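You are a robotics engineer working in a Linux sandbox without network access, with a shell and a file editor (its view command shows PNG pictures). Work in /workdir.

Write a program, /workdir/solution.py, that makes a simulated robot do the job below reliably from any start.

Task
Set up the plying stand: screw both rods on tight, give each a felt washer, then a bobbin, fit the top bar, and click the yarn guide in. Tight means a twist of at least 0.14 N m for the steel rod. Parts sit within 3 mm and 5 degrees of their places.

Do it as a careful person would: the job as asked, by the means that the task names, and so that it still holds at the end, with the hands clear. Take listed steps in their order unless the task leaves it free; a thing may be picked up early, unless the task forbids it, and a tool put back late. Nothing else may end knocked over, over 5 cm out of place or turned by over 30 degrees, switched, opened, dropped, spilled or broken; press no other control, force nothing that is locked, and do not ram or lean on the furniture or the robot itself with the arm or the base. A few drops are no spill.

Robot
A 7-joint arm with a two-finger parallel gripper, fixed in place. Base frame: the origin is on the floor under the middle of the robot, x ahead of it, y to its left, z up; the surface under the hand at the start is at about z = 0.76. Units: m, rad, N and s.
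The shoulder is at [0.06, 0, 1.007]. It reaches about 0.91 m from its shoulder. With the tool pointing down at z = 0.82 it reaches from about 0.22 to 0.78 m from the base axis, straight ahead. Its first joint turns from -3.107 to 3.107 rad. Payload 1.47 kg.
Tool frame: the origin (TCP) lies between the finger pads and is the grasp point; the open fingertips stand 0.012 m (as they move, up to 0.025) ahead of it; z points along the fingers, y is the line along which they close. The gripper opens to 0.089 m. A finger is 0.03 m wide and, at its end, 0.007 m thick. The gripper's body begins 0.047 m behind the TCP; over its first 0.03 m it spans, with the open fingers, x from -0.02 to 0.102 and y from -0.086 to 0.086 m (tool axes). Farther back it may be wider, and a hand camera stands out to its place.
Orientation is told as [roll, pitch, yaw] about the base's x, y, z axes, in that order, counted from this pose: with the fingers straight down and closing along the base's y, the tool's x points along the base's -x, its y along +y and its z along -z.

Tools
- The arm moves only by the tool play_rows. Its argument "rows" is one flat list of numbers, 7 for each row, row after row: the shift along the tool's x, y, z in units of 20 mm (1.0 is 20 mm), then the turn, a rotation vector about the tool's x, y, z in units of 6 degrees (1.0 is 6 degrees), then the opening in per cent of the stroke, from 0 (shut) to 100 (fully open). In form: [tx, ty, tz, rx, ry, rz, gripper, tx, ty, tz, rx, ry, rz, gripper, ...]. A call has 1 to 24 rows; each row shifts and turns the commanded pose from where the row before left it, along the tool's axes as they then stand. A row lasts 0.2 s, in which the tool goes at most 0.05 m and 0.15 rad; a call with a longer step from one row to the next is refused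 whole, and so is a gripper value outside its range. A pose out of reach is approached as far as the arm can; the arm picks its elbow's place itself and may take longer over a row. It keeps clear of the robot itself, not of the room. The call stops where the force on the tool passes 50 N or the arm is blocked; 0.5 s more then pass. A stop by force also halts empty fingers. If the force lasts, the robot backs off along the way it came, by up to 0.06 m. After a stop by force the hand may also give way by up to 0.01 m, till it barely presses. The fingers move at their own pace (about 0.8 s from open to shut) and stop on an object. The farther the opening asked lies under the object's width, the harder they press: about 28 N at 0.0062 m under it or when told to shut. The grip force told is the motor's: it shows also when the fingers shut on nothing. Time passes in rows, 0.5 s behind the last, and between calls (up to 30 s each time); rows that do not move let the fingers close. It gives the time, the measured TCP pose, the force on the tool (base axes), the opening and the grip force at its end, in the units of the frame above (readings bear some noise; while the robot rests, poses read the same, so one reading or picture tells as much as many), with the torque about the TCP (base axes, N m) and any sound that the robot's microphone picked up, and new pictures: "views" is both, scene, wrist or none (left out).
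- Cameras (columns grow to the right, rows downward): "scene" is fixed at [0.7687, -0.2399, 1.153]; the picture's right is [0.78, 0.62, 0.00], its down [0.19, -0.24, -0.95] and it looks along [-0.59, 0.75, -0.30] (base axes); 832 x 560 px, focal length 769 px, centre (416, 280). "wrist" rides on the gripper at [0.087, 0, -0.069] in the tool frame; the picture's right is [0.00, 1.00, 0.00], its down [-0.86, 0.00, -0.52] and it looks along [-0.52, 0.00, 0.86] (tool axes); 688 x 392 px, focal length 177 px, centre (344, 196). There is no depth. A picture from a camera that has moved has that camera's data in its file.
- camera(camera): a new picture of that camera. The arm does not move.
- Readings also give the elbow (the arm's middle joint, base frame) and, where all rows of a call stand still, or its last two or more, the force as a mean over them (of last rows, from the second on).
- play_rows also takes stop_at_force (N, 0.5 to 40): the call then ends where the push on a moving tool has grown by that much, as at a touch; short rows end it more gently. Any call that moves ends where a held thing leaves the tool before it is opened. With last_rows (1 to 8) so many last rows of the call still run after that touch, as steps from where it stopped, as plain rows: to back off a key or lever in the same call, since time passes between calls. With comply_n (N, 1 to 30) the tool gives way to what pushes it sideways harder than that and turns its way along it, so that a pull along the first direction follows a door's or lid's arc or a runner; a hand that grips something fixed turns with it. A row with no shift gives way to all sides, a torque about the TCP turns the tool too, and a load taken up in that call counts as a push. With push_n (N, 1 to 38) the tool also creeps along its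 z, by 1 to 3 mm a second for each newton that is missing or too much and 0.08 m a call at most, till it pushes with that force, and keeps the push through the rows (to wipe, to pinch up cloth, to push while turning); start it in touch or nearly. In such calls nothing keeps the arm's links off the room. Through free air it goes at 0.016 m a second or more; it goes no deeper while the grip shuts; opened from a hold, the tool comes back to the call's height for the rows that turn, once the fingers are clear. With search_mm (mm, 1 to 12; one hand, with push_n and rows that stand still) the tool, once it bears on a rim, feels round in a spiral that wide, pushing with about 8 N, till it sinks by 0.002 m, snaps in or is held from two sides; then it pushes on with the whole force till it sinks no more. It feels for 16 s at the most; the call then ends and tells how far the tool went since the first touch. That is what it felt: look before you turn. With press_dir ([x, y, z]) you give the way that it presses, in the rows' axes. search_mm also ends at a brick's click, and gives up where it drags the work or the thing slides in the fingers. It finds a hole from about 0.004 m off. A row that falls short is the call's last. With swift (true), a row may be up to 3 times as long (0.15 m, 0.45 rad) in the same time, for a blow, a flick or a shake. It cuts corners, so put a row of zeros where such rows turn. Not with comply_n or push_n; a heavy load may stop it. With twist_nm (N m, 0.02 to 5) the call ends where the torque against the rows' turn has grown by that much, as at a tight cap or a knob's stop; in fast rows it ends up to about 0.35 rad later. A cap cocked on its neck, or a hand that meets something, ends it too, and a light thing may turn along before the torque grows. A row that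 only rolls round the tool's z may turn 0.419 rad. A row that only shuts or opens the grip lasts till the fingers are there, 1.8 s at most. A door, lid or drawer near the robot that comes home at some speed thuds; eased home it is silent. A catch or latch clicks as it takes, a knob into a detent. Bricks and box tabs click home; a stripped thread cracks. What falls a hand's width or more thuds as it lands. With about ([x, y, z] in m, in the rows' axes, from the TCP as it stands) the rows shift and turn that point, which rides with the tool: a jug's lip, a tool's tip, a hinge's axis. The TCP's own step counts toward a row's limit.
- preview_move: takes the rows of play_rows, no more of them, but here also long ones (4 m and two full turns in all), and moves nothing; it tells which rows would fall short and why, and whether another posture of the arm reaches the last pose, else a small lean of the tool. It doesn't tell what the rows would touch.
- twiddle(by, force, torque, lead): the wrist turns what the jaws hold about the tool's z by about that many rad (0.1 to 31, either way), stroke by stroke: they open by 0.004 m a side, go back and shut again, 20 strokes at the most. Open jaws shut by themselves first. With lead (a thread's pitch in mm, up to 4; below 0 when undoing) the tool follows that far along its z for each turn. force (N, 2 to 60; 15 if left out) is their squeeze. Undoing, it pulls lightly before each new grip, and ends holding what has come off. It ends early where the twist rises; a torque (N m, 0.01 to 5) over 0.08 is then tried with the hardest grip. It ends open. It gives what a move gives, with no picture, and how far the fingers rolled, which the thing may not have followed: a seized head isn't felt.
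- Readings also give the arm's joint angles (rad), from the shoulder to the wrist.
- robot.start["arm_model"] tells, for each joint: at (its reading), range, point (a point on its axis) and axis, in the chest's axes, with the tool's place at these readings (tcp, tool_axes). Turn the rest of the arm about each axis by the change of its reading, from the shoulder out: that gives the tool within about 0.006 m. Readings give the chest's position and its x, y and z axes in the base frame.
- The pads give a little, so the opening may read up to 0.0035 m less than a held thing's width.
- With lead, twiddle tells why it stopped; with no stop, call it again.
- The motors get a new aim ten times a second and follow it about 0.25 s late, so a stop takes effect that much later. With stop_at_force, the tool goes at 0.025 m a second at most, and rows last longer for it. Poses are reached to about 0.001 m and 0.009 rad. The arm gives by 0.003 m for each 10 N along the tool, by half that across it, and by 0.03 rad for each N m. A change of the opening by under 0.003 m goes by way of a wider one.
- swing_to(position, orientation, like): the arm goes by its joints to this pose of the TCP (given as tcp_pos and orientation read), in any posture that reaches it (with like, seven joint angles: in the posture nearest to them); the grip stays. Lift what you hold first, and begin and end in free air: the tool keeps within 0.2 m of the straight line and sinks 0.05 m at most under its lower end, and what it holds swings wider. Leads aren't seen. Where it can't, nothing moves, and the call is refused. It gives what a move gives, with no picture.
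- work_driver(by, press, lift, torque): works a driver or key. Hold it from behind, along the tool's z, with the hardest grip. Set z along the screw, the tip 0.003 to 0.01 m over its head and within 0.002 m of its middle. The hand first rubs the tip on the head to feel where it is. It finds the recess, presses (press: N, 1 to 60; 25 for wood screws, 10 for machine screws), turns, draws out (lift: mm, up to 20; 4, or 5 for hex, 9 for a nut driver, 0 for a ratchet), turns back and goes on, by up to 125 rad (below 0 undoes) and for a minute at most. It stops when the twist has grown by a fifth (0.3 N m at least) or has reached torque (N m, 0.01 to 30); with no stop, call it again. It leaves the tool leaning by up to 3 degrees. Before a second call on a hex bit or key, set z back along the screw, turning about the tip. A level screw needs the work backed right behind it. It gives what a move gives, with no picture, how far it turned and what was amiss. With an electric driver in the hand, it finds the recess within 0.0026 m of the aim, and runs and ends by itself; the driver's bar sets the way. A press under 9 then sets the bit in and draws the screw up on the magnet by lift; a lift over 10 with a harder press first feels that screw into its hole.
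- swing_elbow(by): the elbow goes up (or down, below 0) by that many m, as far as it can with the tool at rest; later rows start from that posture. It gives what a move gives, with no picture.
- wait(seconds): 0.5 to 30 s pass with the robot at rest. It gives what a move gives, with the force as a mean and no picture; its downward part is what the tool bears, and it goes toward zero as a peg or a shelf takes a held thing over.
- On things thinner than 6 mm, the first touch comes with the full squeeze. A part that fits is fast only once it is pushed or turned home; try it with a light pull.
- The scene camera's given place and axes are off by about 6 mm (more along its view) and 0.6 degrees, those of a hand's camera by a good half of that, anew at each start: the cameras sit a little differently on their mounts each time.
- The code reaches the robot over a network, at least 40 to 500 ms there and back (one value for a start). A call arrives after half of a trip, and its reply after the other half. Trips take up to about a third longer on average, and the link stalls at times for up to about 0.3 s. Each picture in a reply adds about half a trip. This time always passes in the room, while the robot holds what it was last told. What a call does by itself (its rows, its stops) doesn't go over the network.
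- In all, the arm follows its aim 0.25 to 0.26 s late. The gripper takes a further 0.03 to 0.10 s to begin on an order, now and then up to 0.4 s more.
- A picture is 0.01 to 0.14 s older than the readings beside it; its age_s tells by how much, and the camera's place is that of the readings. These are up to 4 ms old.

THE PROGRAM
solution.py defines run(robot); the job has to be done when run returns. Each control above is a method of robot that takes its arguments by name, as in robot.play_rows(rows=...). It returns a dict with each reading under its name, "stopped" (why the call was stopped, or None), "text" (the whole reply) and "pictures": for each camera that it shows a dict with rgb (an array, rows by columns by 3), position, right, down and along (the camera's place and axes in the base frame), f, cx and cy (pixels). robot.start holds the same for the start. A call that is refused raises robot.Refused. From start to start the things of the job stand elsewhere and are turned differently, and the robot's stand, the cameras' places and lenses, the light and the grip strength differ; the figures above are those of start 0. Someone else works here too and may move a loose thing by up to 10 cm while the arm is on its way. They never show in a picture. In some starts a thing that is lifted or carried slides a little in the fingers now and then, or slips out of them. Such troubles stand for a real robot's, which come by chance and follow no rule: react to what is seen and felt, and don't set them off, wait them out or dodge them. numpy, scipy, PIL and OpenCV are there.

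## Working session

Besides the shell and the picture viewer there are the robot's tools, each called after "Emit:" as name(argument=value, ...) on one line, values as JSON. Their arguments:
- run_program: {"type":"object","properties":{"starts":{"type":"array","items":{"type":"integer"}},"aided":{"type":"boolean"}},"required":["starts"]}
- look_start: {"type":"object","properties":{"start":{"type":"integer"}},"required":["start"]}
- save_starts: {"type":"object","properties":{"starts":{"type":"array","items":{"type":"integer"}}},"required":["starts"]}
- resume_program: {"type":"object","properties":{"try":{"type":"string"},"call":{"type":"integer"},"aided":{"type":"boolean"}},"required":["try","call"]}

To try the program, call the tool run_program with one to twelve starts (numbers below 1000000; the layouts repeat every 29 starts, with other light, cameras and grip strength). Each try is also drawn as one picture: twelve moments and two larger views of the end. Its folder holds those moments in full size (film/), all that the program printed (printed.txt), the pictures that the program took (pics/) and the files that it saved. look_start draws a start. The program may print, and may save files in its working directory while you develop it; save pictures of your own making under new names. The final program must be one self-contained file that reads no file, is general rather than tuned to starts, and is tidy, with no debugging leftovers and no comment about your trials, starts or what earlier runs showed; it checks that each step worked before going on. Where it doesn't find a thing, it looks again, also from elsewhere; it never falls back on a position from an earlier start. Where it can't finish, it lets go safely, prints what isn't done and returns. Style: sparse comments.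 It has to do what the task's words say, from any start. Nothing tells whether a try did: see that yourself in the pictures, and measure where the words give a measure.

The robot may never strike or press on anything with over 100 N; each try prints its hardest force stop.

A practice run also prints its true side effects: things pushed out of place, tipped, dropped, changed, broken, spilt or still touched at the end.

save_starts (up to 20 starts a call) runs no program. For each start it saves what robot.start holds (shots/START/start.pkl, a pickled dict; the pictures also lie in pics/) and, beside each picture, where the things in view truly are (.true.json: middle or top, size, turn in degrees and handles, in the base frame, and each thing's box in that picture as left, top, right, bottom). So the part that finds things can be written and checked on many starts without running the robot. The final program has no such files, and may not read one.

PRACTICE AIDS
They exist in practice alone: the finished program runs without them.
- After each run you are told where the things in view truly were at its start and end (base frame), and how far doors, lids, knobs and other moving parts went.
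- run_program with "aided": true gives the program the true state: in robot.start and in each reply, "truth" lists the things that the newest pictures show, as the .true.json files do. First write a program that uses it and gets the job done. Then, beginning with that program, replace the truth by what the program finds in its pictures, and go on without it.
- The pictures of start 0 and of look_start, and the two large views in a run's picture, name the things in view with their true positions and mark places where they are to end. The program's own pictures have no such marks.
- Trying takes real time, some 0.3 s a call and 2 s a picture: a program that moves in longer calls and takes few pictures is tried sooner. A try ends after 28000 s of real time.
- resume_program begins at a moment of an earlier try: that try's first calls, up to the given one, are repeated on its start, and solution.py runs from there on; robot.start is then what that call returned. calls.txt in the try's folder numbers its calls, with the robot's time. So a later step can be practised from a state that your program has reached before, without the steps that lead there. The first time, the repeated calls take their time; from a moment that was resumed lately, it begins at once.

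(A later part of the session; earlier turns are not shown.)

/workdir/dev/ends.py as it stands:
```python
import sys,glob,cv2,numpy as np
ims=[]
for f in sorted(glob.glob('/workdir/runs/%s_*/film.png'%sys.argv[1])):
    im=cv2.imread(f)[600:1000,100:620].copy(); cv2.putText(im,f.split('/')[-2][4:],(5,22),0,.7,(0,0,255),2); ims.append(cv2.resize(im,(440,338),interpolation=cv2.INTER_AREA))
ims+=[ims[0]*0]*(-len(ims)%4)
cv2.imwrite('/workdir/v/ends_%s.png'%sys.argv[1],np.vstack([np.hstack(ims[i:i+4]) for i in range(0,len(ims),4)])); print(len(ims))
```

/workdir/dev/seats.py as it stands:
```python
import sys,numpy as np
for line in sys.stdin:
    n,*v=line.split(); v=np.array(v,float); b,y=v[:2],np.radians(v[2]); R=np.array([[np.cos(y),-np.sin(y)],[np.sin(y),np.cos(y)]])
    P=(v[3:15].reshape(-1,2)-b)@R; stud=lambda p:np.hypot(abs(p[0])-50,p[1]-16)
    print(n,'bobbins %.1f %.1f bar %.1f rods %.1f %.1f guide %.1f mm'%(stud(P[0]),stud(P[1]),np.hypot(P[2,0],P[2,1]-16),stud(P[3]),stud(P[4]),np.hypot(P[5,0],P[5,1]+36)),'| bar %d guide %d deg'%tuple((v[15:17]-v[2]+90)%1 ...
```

Emit:
run_program(starts=[272,273,274,275,276,277,278,279,280,281,282,283])

```text
start 272: the program ran to its end; ended at 760 s after 370 calls; force stops 0; side effects: none; picture: runs/043_start272/film.png
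truly, at the start (base frame, m): plying stand base middle [0.55, 0.472, 0.779], turned -44.0 degrees; felt washer middle [0.677, 0.305, 0.789], turned -43.0 degrees; plying bobbin middle [0.37, 0.514, 0.81], turned 127.0 degrees; felt washer middle [0.727, 0.258, 0.789], turned -43.0 degrees; plying bobbin middle [0.416, 0.605, 0.81], turned 105.0 degrees; top bar middle [0.425, 0.359, 0.767], turned -162.0 degrees; steel rod middle [0.721, 0.346, 0.856], turned -43.0 degrees; steel rod middle [0.765, 0.305, 0.856], turned -43.0 degrees; yarn guide middle [0.661, 0.238, 0.81], turned -43.0 degrees
truly, at the end (base frame, m): plying stand base middle [0.549, 0.471, 0.779], turned -44.0 degrees; felt washer middle [0.597, 0.448, 0.808], turned 52.0 degrees; plying bobbin middle [0.597, 0.448, 0.861], turned -143.0 degrees; felt washer middle [0.524, 0.517, 0.808], turned -21.0 degrees; plying bobbin middle [0.525, 0.518, 0.861], turned 179.0 degrees; top bar middle [0.561, 0.483, 0.931], turned 136.0 degrees; steel rod middle [0.596, 0.448, 0.867], turned 68.0 degrees; steel rod middle [0.525, 0.518, 0.867], turned 93.0 degrees; yarn guide middle [0.524, 0.446, 0.821], turned -44.0 degrees; parts board middle [0.702, 0.282, 0.775], turned -43.0 degrees
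truly, parts that move: ball winder crank turns from 0 (shut) to 360 (open) degrees: 0 at the start, 0 to 0 on the way, 0 at the end; ball winder chuck turns from 0 (shut) to 360 (open) degrees: 0 at the start, 0 to 0 on the way, 0 at the end; ball winder guide arm turns from 0 (shut) to 75 (open) degrees: 0 at the start, 0 to 0 on the way, 0 at the end
The plying stand is set up.

start 273: the program ran to its end; ended at 562 s after 356 calls; force stops 0; side effects: none; picture: runs/043_start273/film.png
truly, at the start (base frame, m): plying stand base middle [0.489, 0.41, 0.779], turned 39.0 degrees; felt washer middle [0.58, 0.309, 0.789], turned -46.0 degrees; plying bobbin middle [0.364, 0.523, 0.81], turned -37.0 degrees; felt washer middle [0.628, 0.259, 0.789], turned -46.0 degrees; plying bobbin middle [0.283, 0.636, 0.81], turned 72.0 degrees; top bar middle [0.199, 0.557, 0.767], turned 165.0 degrees; steel rod middle [0.627, 0.347, 0.856], turned -46.0 degrees; steel rod middle [0.668, 0.304, 0.856], turned -46.0 degrees; yarn guide middle [0.561, 0.242, 0.81], turned -46.0 degrees
truly, at the end (base frame, m): plying stand base middle [0.489, 0.409, 0.779], turned 39.0 degrees; plying bobbin middle [0.518, 0.454, 0.861], turned 9.0 degrees; plying bobbin middle [0.44, 0.389, 0.861], turned 160.0 degrees; top bar middle [0.479, 0.423, 0.931], turned -141.0 degrees; steel rod middle [0.517, 0.453, 0.867], turned 164.0 degrees; steel rod middle [0.44, 0.39, 0.867], turned 104.0 degrees; yarn guide middle [0.512, 0.381, 0.821], turned -141.0 degrees; parts board middle [0.604, 0.284, 0.775], turned -46.0 degrees
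truly, parts that move: ball winder crank turns from 0 (shut) to 360 (open) degrees: 0 at the start, 0 to 0 on the way, 0 at the end; ball winder chuck turns from 0 (shut) to 360 (open) degrees: 0 at the start, 0 to 0 on the way, 0 at the end; ball winder guide arm turns from 0 (shut) to 75 (open) degrees: 0 at the start, 0 to 0 on the way, 0 at the end
Trouble with a bobbin: the bobbin is not where it was.
The plying stand is set up.

start 274: the program ran to its end; ended at 768 s after 448 calls; force stops 0; side effects: none; picture: runs/043_start274/film.png
truly, at the start (base frame, m): plying stand base middle [0.486, 0.448, 0.779], turned 42.0 degrees; felt washer middle [0.594, 0.352, 0.789], turned -75.0 degrees; plying bobbin middle [0.356, 0.548, 0.81], turned 126.0 degrees; felt washer middle [0.611, 0.285, 0.789], turned -75.0 degrees; plying bobbin middle [0.22, 0.628, 0.81], turned 46.0 degrees; top bar middle [0.513, 0.667, 0.767], turned -132.0 degrees; steel rod middle [0.653, 0.363, 0.856], turned -75.0 degrees; steel rod middle [0.668, 0.305, 0.856], turned -75.0 degrees; yarn guide middle [0.545, 0.303, 0.81], turned -75.0 degrees; parts board middle [0.603, 0.319, 0.775], turned -75.0 degrees
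truly, at the end (base frame, m): plying stand base middle [0.486, 0.448, 0.779], turned 41.0 degrees; felt washer middle [0.513, 0.493, 0.808], turned 122.0 degrees; plying bobbin middle [0.438, 0.427, 0.861], turned -52.0 degrees; felt washer middle [0.438, 0.426, 0.808], turned 115.0 degrees; plying bobbin middle [0.513, 0.493, 0.861], turned 88.0 degrees; top bar middle [0.476, 0.46, 0.931], turned -139.0 degrees; steel rod middle [0.437, 0.427, 0.867], turned 81.0 degrees; steel rod middle [0.512, 0.493, 0.867], turned 24.0 degrees; yarn guide middle [0.509, 0.421, 0.821], turned -138.0 degrees; parts board middle [0.603, 0.318, 0.775], turned -75.0 degrees
truly, parts that move: ball winder crank turns from 0 (shut) to 360 (open) degrees: 0 at the start, 0 to 0 on the way, 0 at the end; ball winder chuck turns from 0 (shut) to 360 (open) degrees: 0 at the start, 0 to 0 on the way, 0 at the end; ball winder guide arm turns from 0 (shut) to 75 (open) degrees: 0 at the start, 0 to 0 on the way, 0 at the end
The plying stand is set up.

start 275: the program ran to its end; ended at 650 s after 365 calls; force stops 0; side effects: none; picture: runs/043_start275/film.png
truly, at the start (base frame, m): plying stand base middle [0.431, 0.299, 0.779], turned 52.0 degrees; felt washer middle [0.53, 0.208, 0.789], turned -28.0 degrees; plying bobbin middle [0.295, 0.356, 0.81], turned -39.0 degrees; felt washer middle [0.591, 0.176, 0.789], turned -28.0 degrees; plying bobbin middle [0.331, 0.509, 0.81], turned -25.0 degrees; top bar middle [0.182, 0.447, 0.767], turned 172.0 degrees; steel rod middle [0.562, 0.259, 0.856], turned -28.0 degrees; steel rod middle [0.615, 0.231, 0.856], turned -28.0 degrees; yarn guide middle [0.532, 0.139, 0.81], turned -28.0 degrees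; parts board middle [0.561, 0.192, 0.775], turned -28.0 degrees
truly, at the end (base frame, m): plying stand base middle [0.431, 0.299, 0.779], turned 52.0 degrees; plying bobbin middle [0.45, 0.349, 0.861], turned 41.0 degrees; plying bobbin middle [0.387, 0.269, 0.861], turned -61.0 degrees; top bar middle [0.419, 0.309, 0.931], turned 52.0 degrees; steel rod middle [0.387, 0.27, 0.867], turned -149.0 degrees; steel rod middle [0.449, 0.349, 0.867], turned -110.0 degrees; yarn guide middle [0.459, 0.277, 0.821], turned -128.0 degrees; parts board middle [0.561, 0.192, 0.775], turned -28.0 degrees; ball winder crank middle [0.728, 0.276, 0.823], turned to 0.0 degrees (shut 0.0, open 360.0)
truly, parts that move: ball winder crank turns from 0 (shut) to 360 (open) degrees: 0 at the start, 0 to 0 on the way, 0 at the end; ball winder chuck turns from 0 (shut) to 360 (open) degrees: 0 at the start, 0 to 0 on the way, 0 at the end; ball winder guide arm turns from 0 (shut) to 75 (open) degrees: 0 at the start, 0 to 0 on the way, 0 at the end
The plying stand is set up.

start 276: the program ran to its end; ended at 599 s after 347 calls; force stops 0; side effects: none; picture: runs/043_start276/film.png
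truly, at the start (base frame, m): plying stand base middle [0.492, 0.474, 0.779], turned -47.0 degrees; felt washer middle [0.558, 0.304, 0.789], turned -63.0 degrees; plying bobbin middle [0.314, 0.565, 0.81], turned 14.0 degrees; felt washer middle [0.59, 0.243, 0.789], turned -63.0 degrees; plying bobbin middle [0.244, 0.659, 0.81], turned 44.0 degrees; top bar middle [0.391, 0.66, 0.767], turned 157.0 degrees; steel rod middle [0.613, 0.327, 0.856], turned -63.0 degrees; steel rod middle [0.641, 0.274, 0.856], turned -63.0 degrees; yarn guide middle [0.52, 0.246, 0.81], turned -63.0 degrees; parts board middle [0.574, 0.273, 0.775], turned -63.0 degrees
truly, at the end (base frame, m): plying stand base middle [0.492, 0.474, 0.779], turned -48.0 degrees; plying bobbin middle [0.537, 0.447, 0.861], turned -74.0 degrees; felt washer middle [0.469, 0.522, 0.808], turned -95.0 degrees; plying bobbin middle [0.47, 0.522, 0.861], turned -1.0 degrees; top bar middle [0.503, 0.485, 0.931], turned 132.0 degrees; steel rod middle [0.47, 0.522, 0.867], turned 82.0 degrees; steel rod middle [0.537, 0.448, 0.867], turned 53.0 degrees; yarn guide middle [0.465, 0.45, 0.821], turned -47.0 degrees; parts board middle [0.574, 0.273, 0.775], turned -63.0 degrees
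truly, parts that move: ball winder crank turns from 0 (shut) to 360 (open) degrees: 0 at the start, 0 to 0 on the way, 0 at the end; ball winder chuck turns from 0 (shut) to 360 (open) degrees: 0 at the start, 0 to 0 on the way, 0 at the end; ball winder guide arm turns from 0 (shut) to 75 (open) degrees: 0 at the start, 0 to 0 on the way, 0 at the end
The plying stand is set up.

start 277: the program ran to its end; ended at 577 s after 336 calls; force stops 0; side effects: none; picture: runs/043_start277/film.png
truly, at the start (base frame, m): plying stand base middle [0.498, 0.377, 0.779], turned -108.0 degrees; felt washer middle [0.611, 0.258, 0.789], turned -52.0 degrees; plying bobbin middle [0.192, 0.576, 0.81], turned -131.0 degrees; felt washer middle [0.653, 0.204, 0.789], turned -52.0 degrees; plying bobbin middle [0.375, 0.526, 0.81], turned 148.0 degrees; top bar middle [0.282, 0.358, 0.767], turned -44.0 degrees; steel rod middle [0.661, 0.291, 0.856], turned -52.0 degrees; steel rod middle [0.698, 0.244, 0.856], turned -52.0 degrees; yarn guide middle [0.584, 0.194, 0.81], turned -52.0 degrees; parts board middle [0.632, 0.231, 0.775], turned -52.0 degrees
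truly, at the end (base frame, m): plying stand base middle [0.497, 0.377, 0.779], turned -109.0 degrees; plying bobbin middle [0.496, 0.325, 0.861], turned -2.0 degrees; plying bobbin middle [0.529, 0.419, 0.861], turned 90.0 degrees; top bar middle [0.512, 0.371, 0.931], turned 71.0 degrees; steel rod middle [0.528, 0.419, 0.867], turned 158.0 degrees; steel rod middle [0.496, 0.324, 0.867], turned 112.0 degrees; yarn guide middle [0.463, 0.388, 0.821], turned 71.0 degrees; parts board middle [0.632, 0.231, 0.775], turned -52.0 degrees
truly, parts that move: ball winder crank turns from 0 (shut) to 360 (open) degrees: 0 at the start, 0 to 0 on the way, 0 at the end; ball winder chuck turns from 0 (shut) to 360 (open) degrees: 0 at the start, 0 to 0 on the way, 0 at the end; ball winder guide arm turns from 0 (shut) to 75 (open) degrees: 0 at the start, 0 to 0 on the way, 0 at the end
The plying stand is set up.

start 278: the program ran to its end; ended at 573 s after 383 calls; force stops 0; side effects: none; picture: runs/043_start278/film.png
truly, at the start (base frame, m): plying stand base middle [0.425, 0.34, 0.779], turned 31.0 degrees; felt washer middle [0.632, 0.217, 0.789], turned -32.0 degrees; plying bobbin middle [0.266, 0.457, 0.81], turned -69.0 degrees; felt washer middle [0.691, 0.18, 0.789], turned -32.0 degrees; plying bobbin middle [0.616, 0.323, 0.81], turned 141.0 degrees; top bar middle [0.543, 0.511, 0.767], turned -51.0 degrees; steel rod middle [0.668, 0.265, 0.856], turned -32.0 degrees; steel rod middle [0.719, 0.233, 0.856], turned -32.0 degrees; yarn guide middle [0.63, 0.147, 0.81], turned -32.0 degrees; parts board middle [0.662, 0.198, 0.775], turned -32.0 degrees
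truly, at the end (base frame, m): plying stand base middle [0.425, 0.34, 0.779], turned 31.0 degrees; plying bobbin middle [0.373, 0.328, 0.861], turned 43.0 degrees; felt washer middle [0.374, 0.329, 0.808], turned 84.0 degrees; plying bobbin middle [0.459, 0.379, 0.861], turned -155.0 degrees; top bar middle [0.417, 0.354, 0.931], turned 31.0 degrees; steel rod middle [0.46, 0.379, 0.867], turned 168.0 degrees; steel rod middle [0.374, 0.328, 0.867], turned 136.0 degrees; yarn guide middle [0.443, 0.309, 0.821], turned -149.0 degrees; parts board middle [0.662, 0.198, 0.775], turned -32.0 degrees; ball winder crank middle [0.799, 0.276, 0.823], turned to 0.0 degrees (shut 0.0, open 360.0)
truly, parts that move: ball winder crank turns from 0 (shut) to 360 (open) degrees: 0 at the start, 0 to 0 on the way, 0 at the end; ball winder chuck turns from 0 (shut) to 360 (open) degrees: 0 at the start, 0 to 0 on the way, 0 at the end; ball winder guide arm turns from 0 (shut) to 75 (open) degrees: 0 at the start, 0 to 0 on the way, 0 at the end
Trouble with the top bar: the bar has slipped.
The plying stand is set up.

start 279: the program ran to its end; ended at 650 s after 338 calls; force stops 0; side effects: none; picture: runs/043_start279/film.png
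truly, at the start (base frame, m): plying stand base middle [0.435, 0.502, 0.779], turned -102.0 degrees; felt washer middle [0.522, 0.379, 0.789], turned -43.0 degrees; plying bobbin middle [0.274, 0.556, 0.81], turned 30.0 degrees; felt washer middle [0.573, 0.332, 0.789], turned -43.0 degrees; plying bobbin middle [0.379, 0.695, 0.81], turned -170.0 degrees; top bar middle [0.18, 0.73, 0.767], turned -106.0 degrees; steel rod middle [0.566, 0.42, 0.856], turned -43.0 degrees; steel rod middle [0.61, 0.379, 0.856], turned -43.0 degrees; yarn guide middle [0.506, 0.312, 0.81], turned -43.0 degrees; parts board middle [0.547, 0.356, 0.775], turned -43.0 degrees
truly, at the end (base frame, m): plying stand base middle [0.435, 0.502, 0.779], turned -102.0 degrees; felt washer middle [0.461, 0.549, 0.808], turned 105.0 degrees; plying bobbin middle [0.461, 0.548, 0.861], turned -92.0 degrees; felt washer middle [0.441, 0.45, 0.808], turned -157.0 degrees; plying bobbin middle [0.44, 0.45, 0.861], turned -149.0 degrees; top bar middle [0.451, 0.498, 0.931], turned -103.0 degrees; steel rod middle [0.461, 0.548, 0.867], turned 141.0 degrees; steel rod middle [0.44, 0.45, 0.867], turned 81.0 degrees; yarn guide middle [0.4, 0.51, 0.821], turned 78.0 degrees; parts board middle [0.547, 0.355, 0.775], turned -43.0 degrees
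truly, parts that move: ball winder crank turns from 0 (shut) to 360 (open) degrees: 0 at the start, 0 to 0 on the way, 0 at the end; ball winder chuck turns from 0 (shut) to 360 (open) degrees: 0 at the start, 0 to 0 on the way, 0 at the end; ball winder guide arm turns from 0 (shut) to 75 (open) degrees: 0 at the start, 0 to 0 on the way, 0 at the end
The plying stand is set up.

start 280: the program ran to its end; ended at 562 s after 354 calls; force stops 0; side effects: none; picture: runs/043_start280/film.png
truly, at the start (base frame, m): plying stand base middle [0.454, 0.497, 0.779], turned 105.0 degrees; felt washer middle [0.543, 0.257, 0.789], turned -53.0 degrees; plying bobbin middle [0.359, 0.318, 0.81], turned -2.0 degrees; felt washer middle [0.585, 0.202, 0.789], turned -53.0 degrees; plying bobbin middle [0.254, 0.42, 0.81], turned 81.0 degrees; top bar middle [0.313, 0.643, 0.767], turned -39.0 degrees; steel rod middle [0.594, 0.289, 0.856], turned -53.0 degrees; steel rod middle [0.63, 0.241, 0.856], turned -53.0 degrees; yarn guide middle [0.516, 0.194, 0.81], turned -53.0 degrees; parts board middle [0.564, 0.23, 0.775], turned -53.0 degrees
truly, at the end (base frame, m): plying stand base middle [0.455, 0.497, 0.779], turned 104.0 degrees; felt washer middle [0.428, 0.542, 0.808], turned 115.0 degrees; plying bobbin middle [0.426, 0.541, 0.861], turned 156.0 degrees; plying bobbin middle [0.451, 0.445, 0.861], turned -146.0 degrees; top bar middle [0.439, 0.493, 0.931], turned -76.0 degrees; steel rod middle [0.427, 0.542, 0.867], turned 47.0 degrees; steel rod middle [0.451, 0.445, 0.867], turned 47.0 degrees; yarn guide middle [0.49, 0.506, 0.821], turned -76.0 degrees; parts board middle [0.564, 0.23, 0.775], turned -53.0 degrees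; ball winder crank middle [0.728, 0.347, 0.823], turned to 0.0 degrees (shut 0.0, open 360.0)
truly, parts that move: ball winder crank turns from 0 (shut) to 360 (open) degrees: 0 at the start, 0 to 0 on the way, 0 at the end; ball winder chuck turns from 0 (shut) to 360 (open) degrees: 0 at the start, 0 to 0 on the way, 0 at the end; ball winder guide arm turns from 0 (shut) to 75 (open) degrees: 0 at the start, 0 to 0 on the way, 0 at the end
The plying stand is set up.

start 281: the program ran to its end; ended at 642 s after 349 calls; force stops 0; side effects: none; picture: runs/043_start281/film.png
truly, at the start (base frame, m): plying stand base middle [0.448, 0.438, 0.779], turned -68.0 degrees; felt washer middle [0.539, 0.228, 0.789], turned -40.0 degrees; plying bobbin middle [0.283, 0.37, 0.81], turned 51.0 degrees; felt washer middle [0.591, 0.184, 0.789], turned -40.0 degrees; plying bobbin middle [0.303, 0.609, 0.81], turned -100.0 degrees; top bar middle [0.24, 0.489, 0.767], turned 83.0 degrees; steel rod middle [0.581, 0.271, 0.856], turned -40.0 degrees; steel rod middle [0.627, 0.233, 0.856], turned -40.0 degrees; yarn guide middle [0.526, 0.16, 0.81], turned -40.0 degrees; parts board middle [0.565, 0.206, 0.775], turned -40.0 degrees; ball winder crank middle [0.728, 0.346, 0.823], turned to 0.0 degrees (shut 0.0, open 360.0)
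truly, at the end (base frame, m): plying stand base middle [0.448, 0.438, 0.779], turned -68.0 degrees; felt washer middle [0.445, 0.489, 0.808], turned 33.0 degrees; plying bobbin middle [0.445, 0.49, 0.861], turned 29.0 degrees; felt washer middle [0.482, 0.397, 0.808], turned 33.0 degrees; plying bobbin middle [0.481, 0.398, 0.861], turned 54.0 degrees; top bar middle [0.464, 0.444, 0.931], turned 112.0 degrees; steel rod middle [0.445, 0.49, 0.867], turned 172.0 degrees; steel rod middle [0.482, 0.398, 0.867], turned 99.0 degrees; yarn guide middle [0.415, 0.425, 0.821], turned 112.0 degrees; parts board middle [0.565, 0.206, 0.775], turned -40.0 degrees
truly, parts that move: ball winder crank turns from 0 (shut) to 360 (open) degrees: 0 at the start, 0 to 0 on the way, 0 at the end; ball winder chuck turns from 0 (shut) to 360 (open) degrees: 0 at the start, 0 to 0 on the way, 0 at the end; ball winder guide arm turns from 0 (shut) to 75 (open) degrees: 0 at the start, 0 to 0 on the way, 0 at the end
The plying stand is set up.

start 282: the program ran to its end; ended at 762 s after 396 calls; force stops 0; side effects: none; picture: runs/043_start282/film.png
truly, at the start (base frame, m): plying stand base middle [0.613, 0.384, 0.779], turned -123.0 degrees; felt washer middle [0.695, 0.257, 0.789], turned -47.0 degrees; plying bobbin middle [0.405, 0.41, 0.81], turned -166.0 degrees; felt washer middle [0.742, 0.207, 0.789], turned -47.0 degrees; plying bobbin middle [0.48, 0.494, 0.81], turned -74.0 degrees; top bar middle [0.26, 0.569, 0.767], turned -47.0 degrees; steel rod middle [0.742, 0.295, 0.856], turned -47.0 degrees; steel rod middle [0.783, 0.251, 0.856], turned -47.0 degrees; yarn guide middle [0.675, 0.191, 0.81], turned -47.0 degrees
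truly, at the end (base frame, m): plying stand base middle [0.613, 0.388, 0.779], turned -127.0 degrees; plying bobbin middle [0.656, 0.417, 0.861], turned 54.0 degrees; plying bobbin middle [0.596, 0.338, 0.861], turned -140.0 degrees; top bar middle [0.625, 0.378, 0.931], turned 53.0 degrees; steel rod middle [0.656, 0.418, 0.867], turned 38.0 degrees; steel rod middle [0.595, 0.338, 0.867], turned 70.0 degrees; yarn guide middle [0.584, 0.41, 0.821], turned 53.0 degrees; parts board middle [0.718, 0.232, 0.775], turned -47.0 degrees
truly, parts that move: ball winder crank turns from 0 (shut) to 360 (open) degrees: 0 at the start, 0 to 0 on the way, 0 at the end; ball winder chuck turns from 0 (shut) to 360 (open) degrees: 0 at the start, 0 to 0 on the way, 0 at the end; ball winder guide arm turns from 0 (shut) to 75 (open) degrees: 0 at the start, 0 to 0 on the way, 0 at the end
Trouble with a bobbin: the bobbin has been moved.
The plying stand is set up.

start 283: the program ran to its end; ended at 620 s after 375 calls; force stops 0; side effects: none; picture: runs/043_start283/film.png
truly, at the start (base frame, m): plying stand base middle [0.409, 0.435, 0.779], turned -136.0 degrees; felt washer middle [0.466, 0.309, 0.789], turned -61.0 degrees; plying bobbin middle [0.335, 0.559, 0.81], turned 149.0 degrees; felt washer middle [0.499, 0.249, 0.789], turned -61.0 degrees; plying bobbin middle [0.264, 0.329, 0.81], turned -22.0 degrees; top bar middle [0.155, 0.608, 0.767], turned 98.0 degrees; steel rod middle [0.521, 0.334, 0.856], turned -61.0 degrees; steel rod middle [0.55, 0.282, 0.856], turned -61.0 degrees; yarn guide middle [0.43, 0.25, 0.81], turned -61.0 degrees; parts board middle [0.483, 0.279, 0.775], turned -61.0 degrees
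truly, at the end (base frame, m): plying stand base middle [0.409, 0.435, 0.779], turned -137.0 degrees; plying bobbin middle [0.384, 0.389, 0.861], turned 56.0 degrees; plying bobbin middle [0.456, 0.458, 0.861], turned 29.0 degrees; top bar middle [0.42, 0.423, 0.931], turned 43.0 degrees; steel rod middle [0.383, 0.389, 0.867], turned 74.0 degrees; steel rod middle [0.456, 0.457, 0.867], turned 43.0 degrees; yarn guide middle [0.384, 0.461, 0.821], turned 44.0 degrees; parts board middle [0.483, 0.279, 0.775], turned -61.0 degrees; ball winder crank middle [0.693, 0.311, 0.823], turned to 0.0 degrees (shut 0.0, open 360.0); ball winder core middle [0.438, 0.679, 0.807], turned -45.0 degrees
truly, parts that move: ball winder crank turns from 0 (shut) to 360 (open) degrees: 0 at the start, 0 to 0 on the way, 0 at the end; ball winder chuck turns from 0 (shut) to 360 (open) degrees: 0 at the start, 0 to 0 on the way, 0 at the end; ball winder guide arm turns from 0 (shut) to 75 (open) degrees: 0 at the start, 0 to 0 on the way, 0 at the end
Trouble with a bobbin: the bobbin has been moved.
The plying stand is set up.
```

```bash
cd /workdir; export OMP_NUM_THREADS=1; python3 dev/ends.py 043; python3 dev/seats.py <<'E'
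272 549 471 -44 597 448 525 518 561 483 596 448 525 518 524 446 136 -44
273 489 409 39 518 454 440 389 479 423 517 453 440 390 512 381 -141 -141
274 486 448 41 438 427 513 493 476 460 437 427 512 493 509 421 -139 -138
275 431 299 52 450 349 387 269 419 309 387 270 449 349 459 277 52 -128
276 492 474 -48 537 447 470 522 503 485 470 522 537 448 465 450 132 -47
277 497 377 -109 496 325 529 419 512 371 528 419 496 324 463 388 71 71
278 425 340 31 373 328 459 379 417 354 460 379 374 328 443 309 31 -149
279 435 502 -102 461 548 440 450 451 498 461 548 440 450 400 510 -103 78
280 455 497 104 426 541 451 445 439 493 427 542 451 445 490 506 -76 -76
281 448 438 -68 445 490 481 398 464 444 445 490 482 398 415 425 112 112
282 613 388 -127 656 417 596 338 625 378 656 418 595 338 584 410 53 53
283 409 435 -137 384 389 456 458 420 423 383 389 456 457 384 461 43 44
E
cat runs/041_*/printed.txt runs/043_*/printed.txt | sort | uniq -c; cmp solution.py runs/043_start283/solution.py && echo "final file = tried file"; grep -n "#" solution.py; grep -nci "truth\|pickle\|imwrite\|debug" solution.py
```

```text
12
272 bobbins 0.9 1.1 bar 1.0 rods 0.2 1.1 guide 0.9 mm | bar 0 guide 0 deg
273 bobbins 1.1 1.0 bar 1.6 rods 0.8 0.1 guide 0.3 mm | bar 0 guide 0 deg
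274 bobbins 0.4 0.3 bar 0.5 rods 0.8 1.2 guide 0.6 mm | bar 0 guide 1 deg
275 bobbins 1.1 0.8 bar 0.6 rods 0.8 0.8 guide 0.4 mm | bar 0 guide 0 deg
276 bobbins 0.6 0.5 bar 0.9 rods 0.5 0.6 guide 0.3 mm | bar 0 guide 1 deg
277 bobbins 0.5 0.6 bar 0.8 rods 0.4 0.5 guide 0.7 mm | bar 0 guide 0 deg
278 bobbins 0.9 0.8 bar 0.4 rods 0.6 0.1 guide 0.6 mm | bar 0 guide 0 deg
279 bobbins 0.4 0.3 bar 0.8 rods 0.4 0.3 guide 0.6 mm | bar -1 guide 0 deg
280 bobbins 1.5 0.7 bar 0.5 rods 0.5 0.7 guide 0.3 mm | bar 0 guide 0 deg
281 bobbins 1.0 0.7 bar 1.2 rods 1.0 0.6 guide 0.6 mm | bar 0 guide 0 deg
282 bobbins 1.3 0.5 bar 0.9 rods 0.3 0.8 guide 0.4 mm | bar 0 guide 0 deg
283 bobbins 0.7 0.8 bar 0.3 rods 0.4 0.6 guide 0.6 mm | bar 0 guide 1 deg
      1 Giving up: the bobbin is nowhere to be seen.
      1 Not done: a bobbin, the top bar, the yarn guide
     23 The plying stand is set up.
      2 Trouble with a bobbin: the bobbin has been moved.
      3 Trouble with a bobbin: the bobbin has slipped.
      1 Trouble with a bobbin: the bobbin is not where it was.
      3 Trouble with the top bar: the bar has slipped.
final file = tried file
58:# A pose is [x, y, z, heading, roll, tilt] of the TCP. The heading points to the camera's
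59:# side of the hand, and a positive tilt leans the hand back to that side.
482:# Mixes of red, green and blue that fall off from the inside of a thing to its outside.
698:            # Each solid may also look a little swollen or shifted in one picture.
967:            # How far a rod has slid hardly shows from above; that is left to touch.
1051:# Ways across: how far out they may run, and by what angle they step aside at the ends.
1053:# Rounds of viewpoints: degrees aside of the work's bearing, distance out, degrees of turn.
0
```

View /workdir/v/ends_043.png

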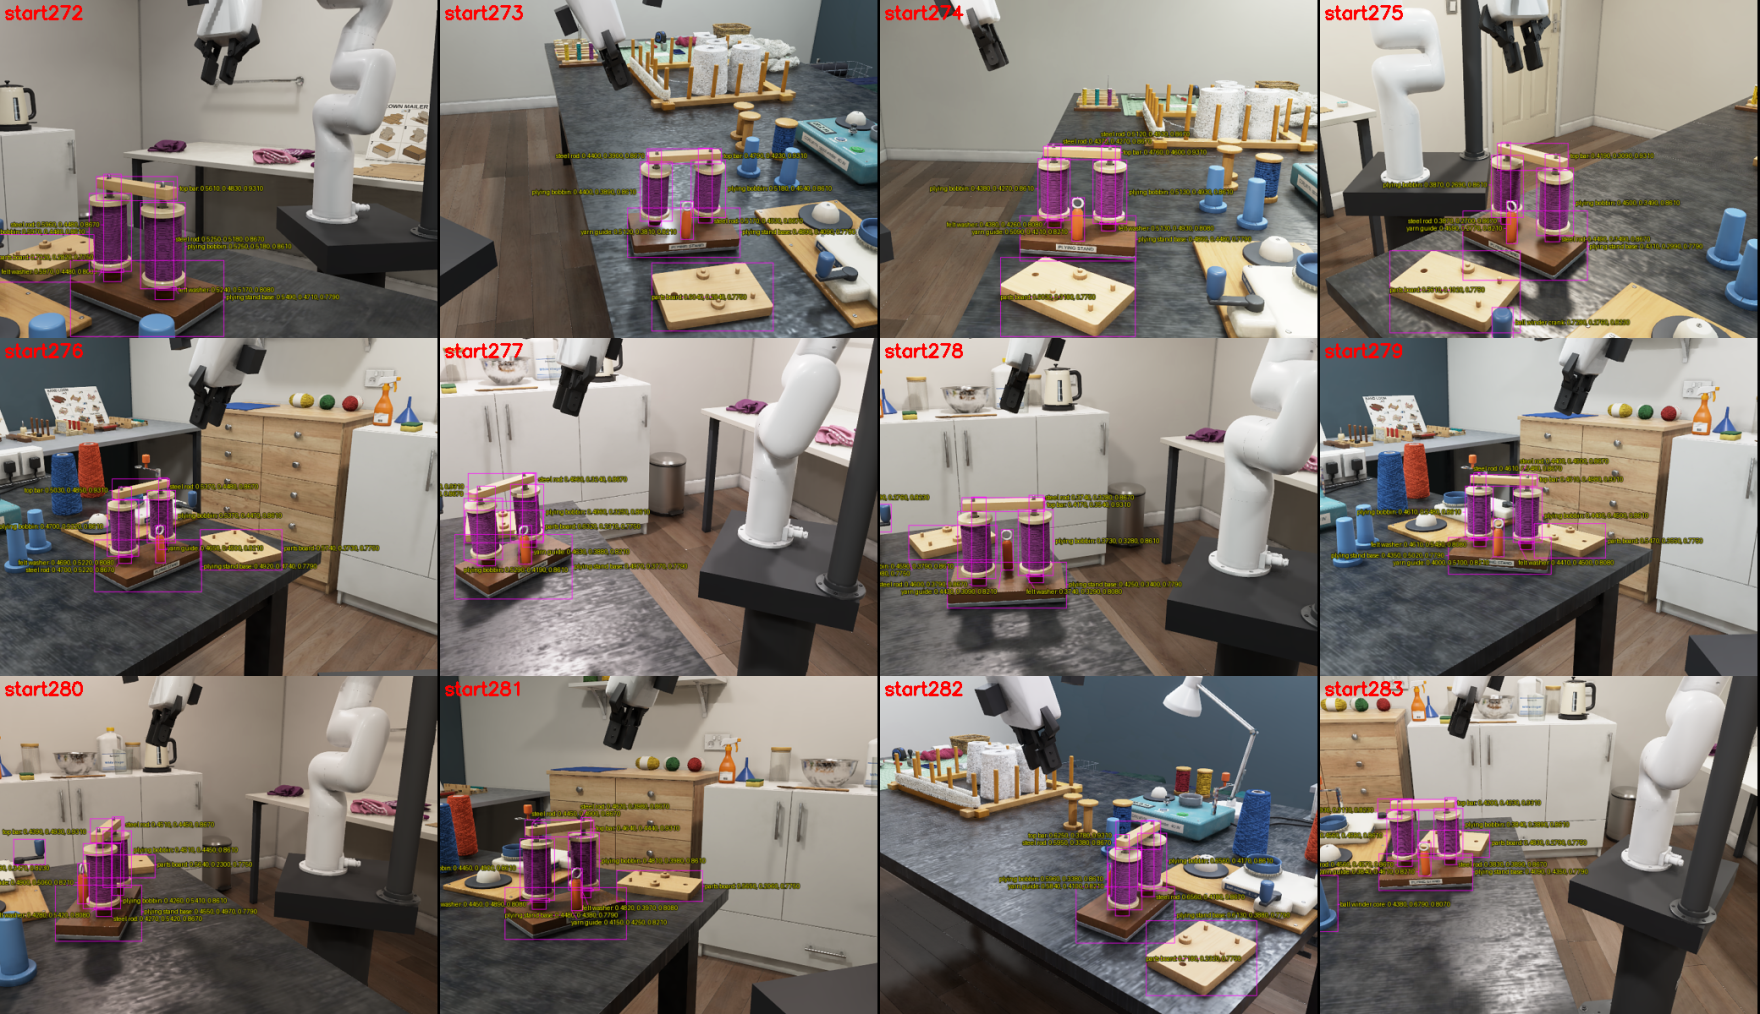

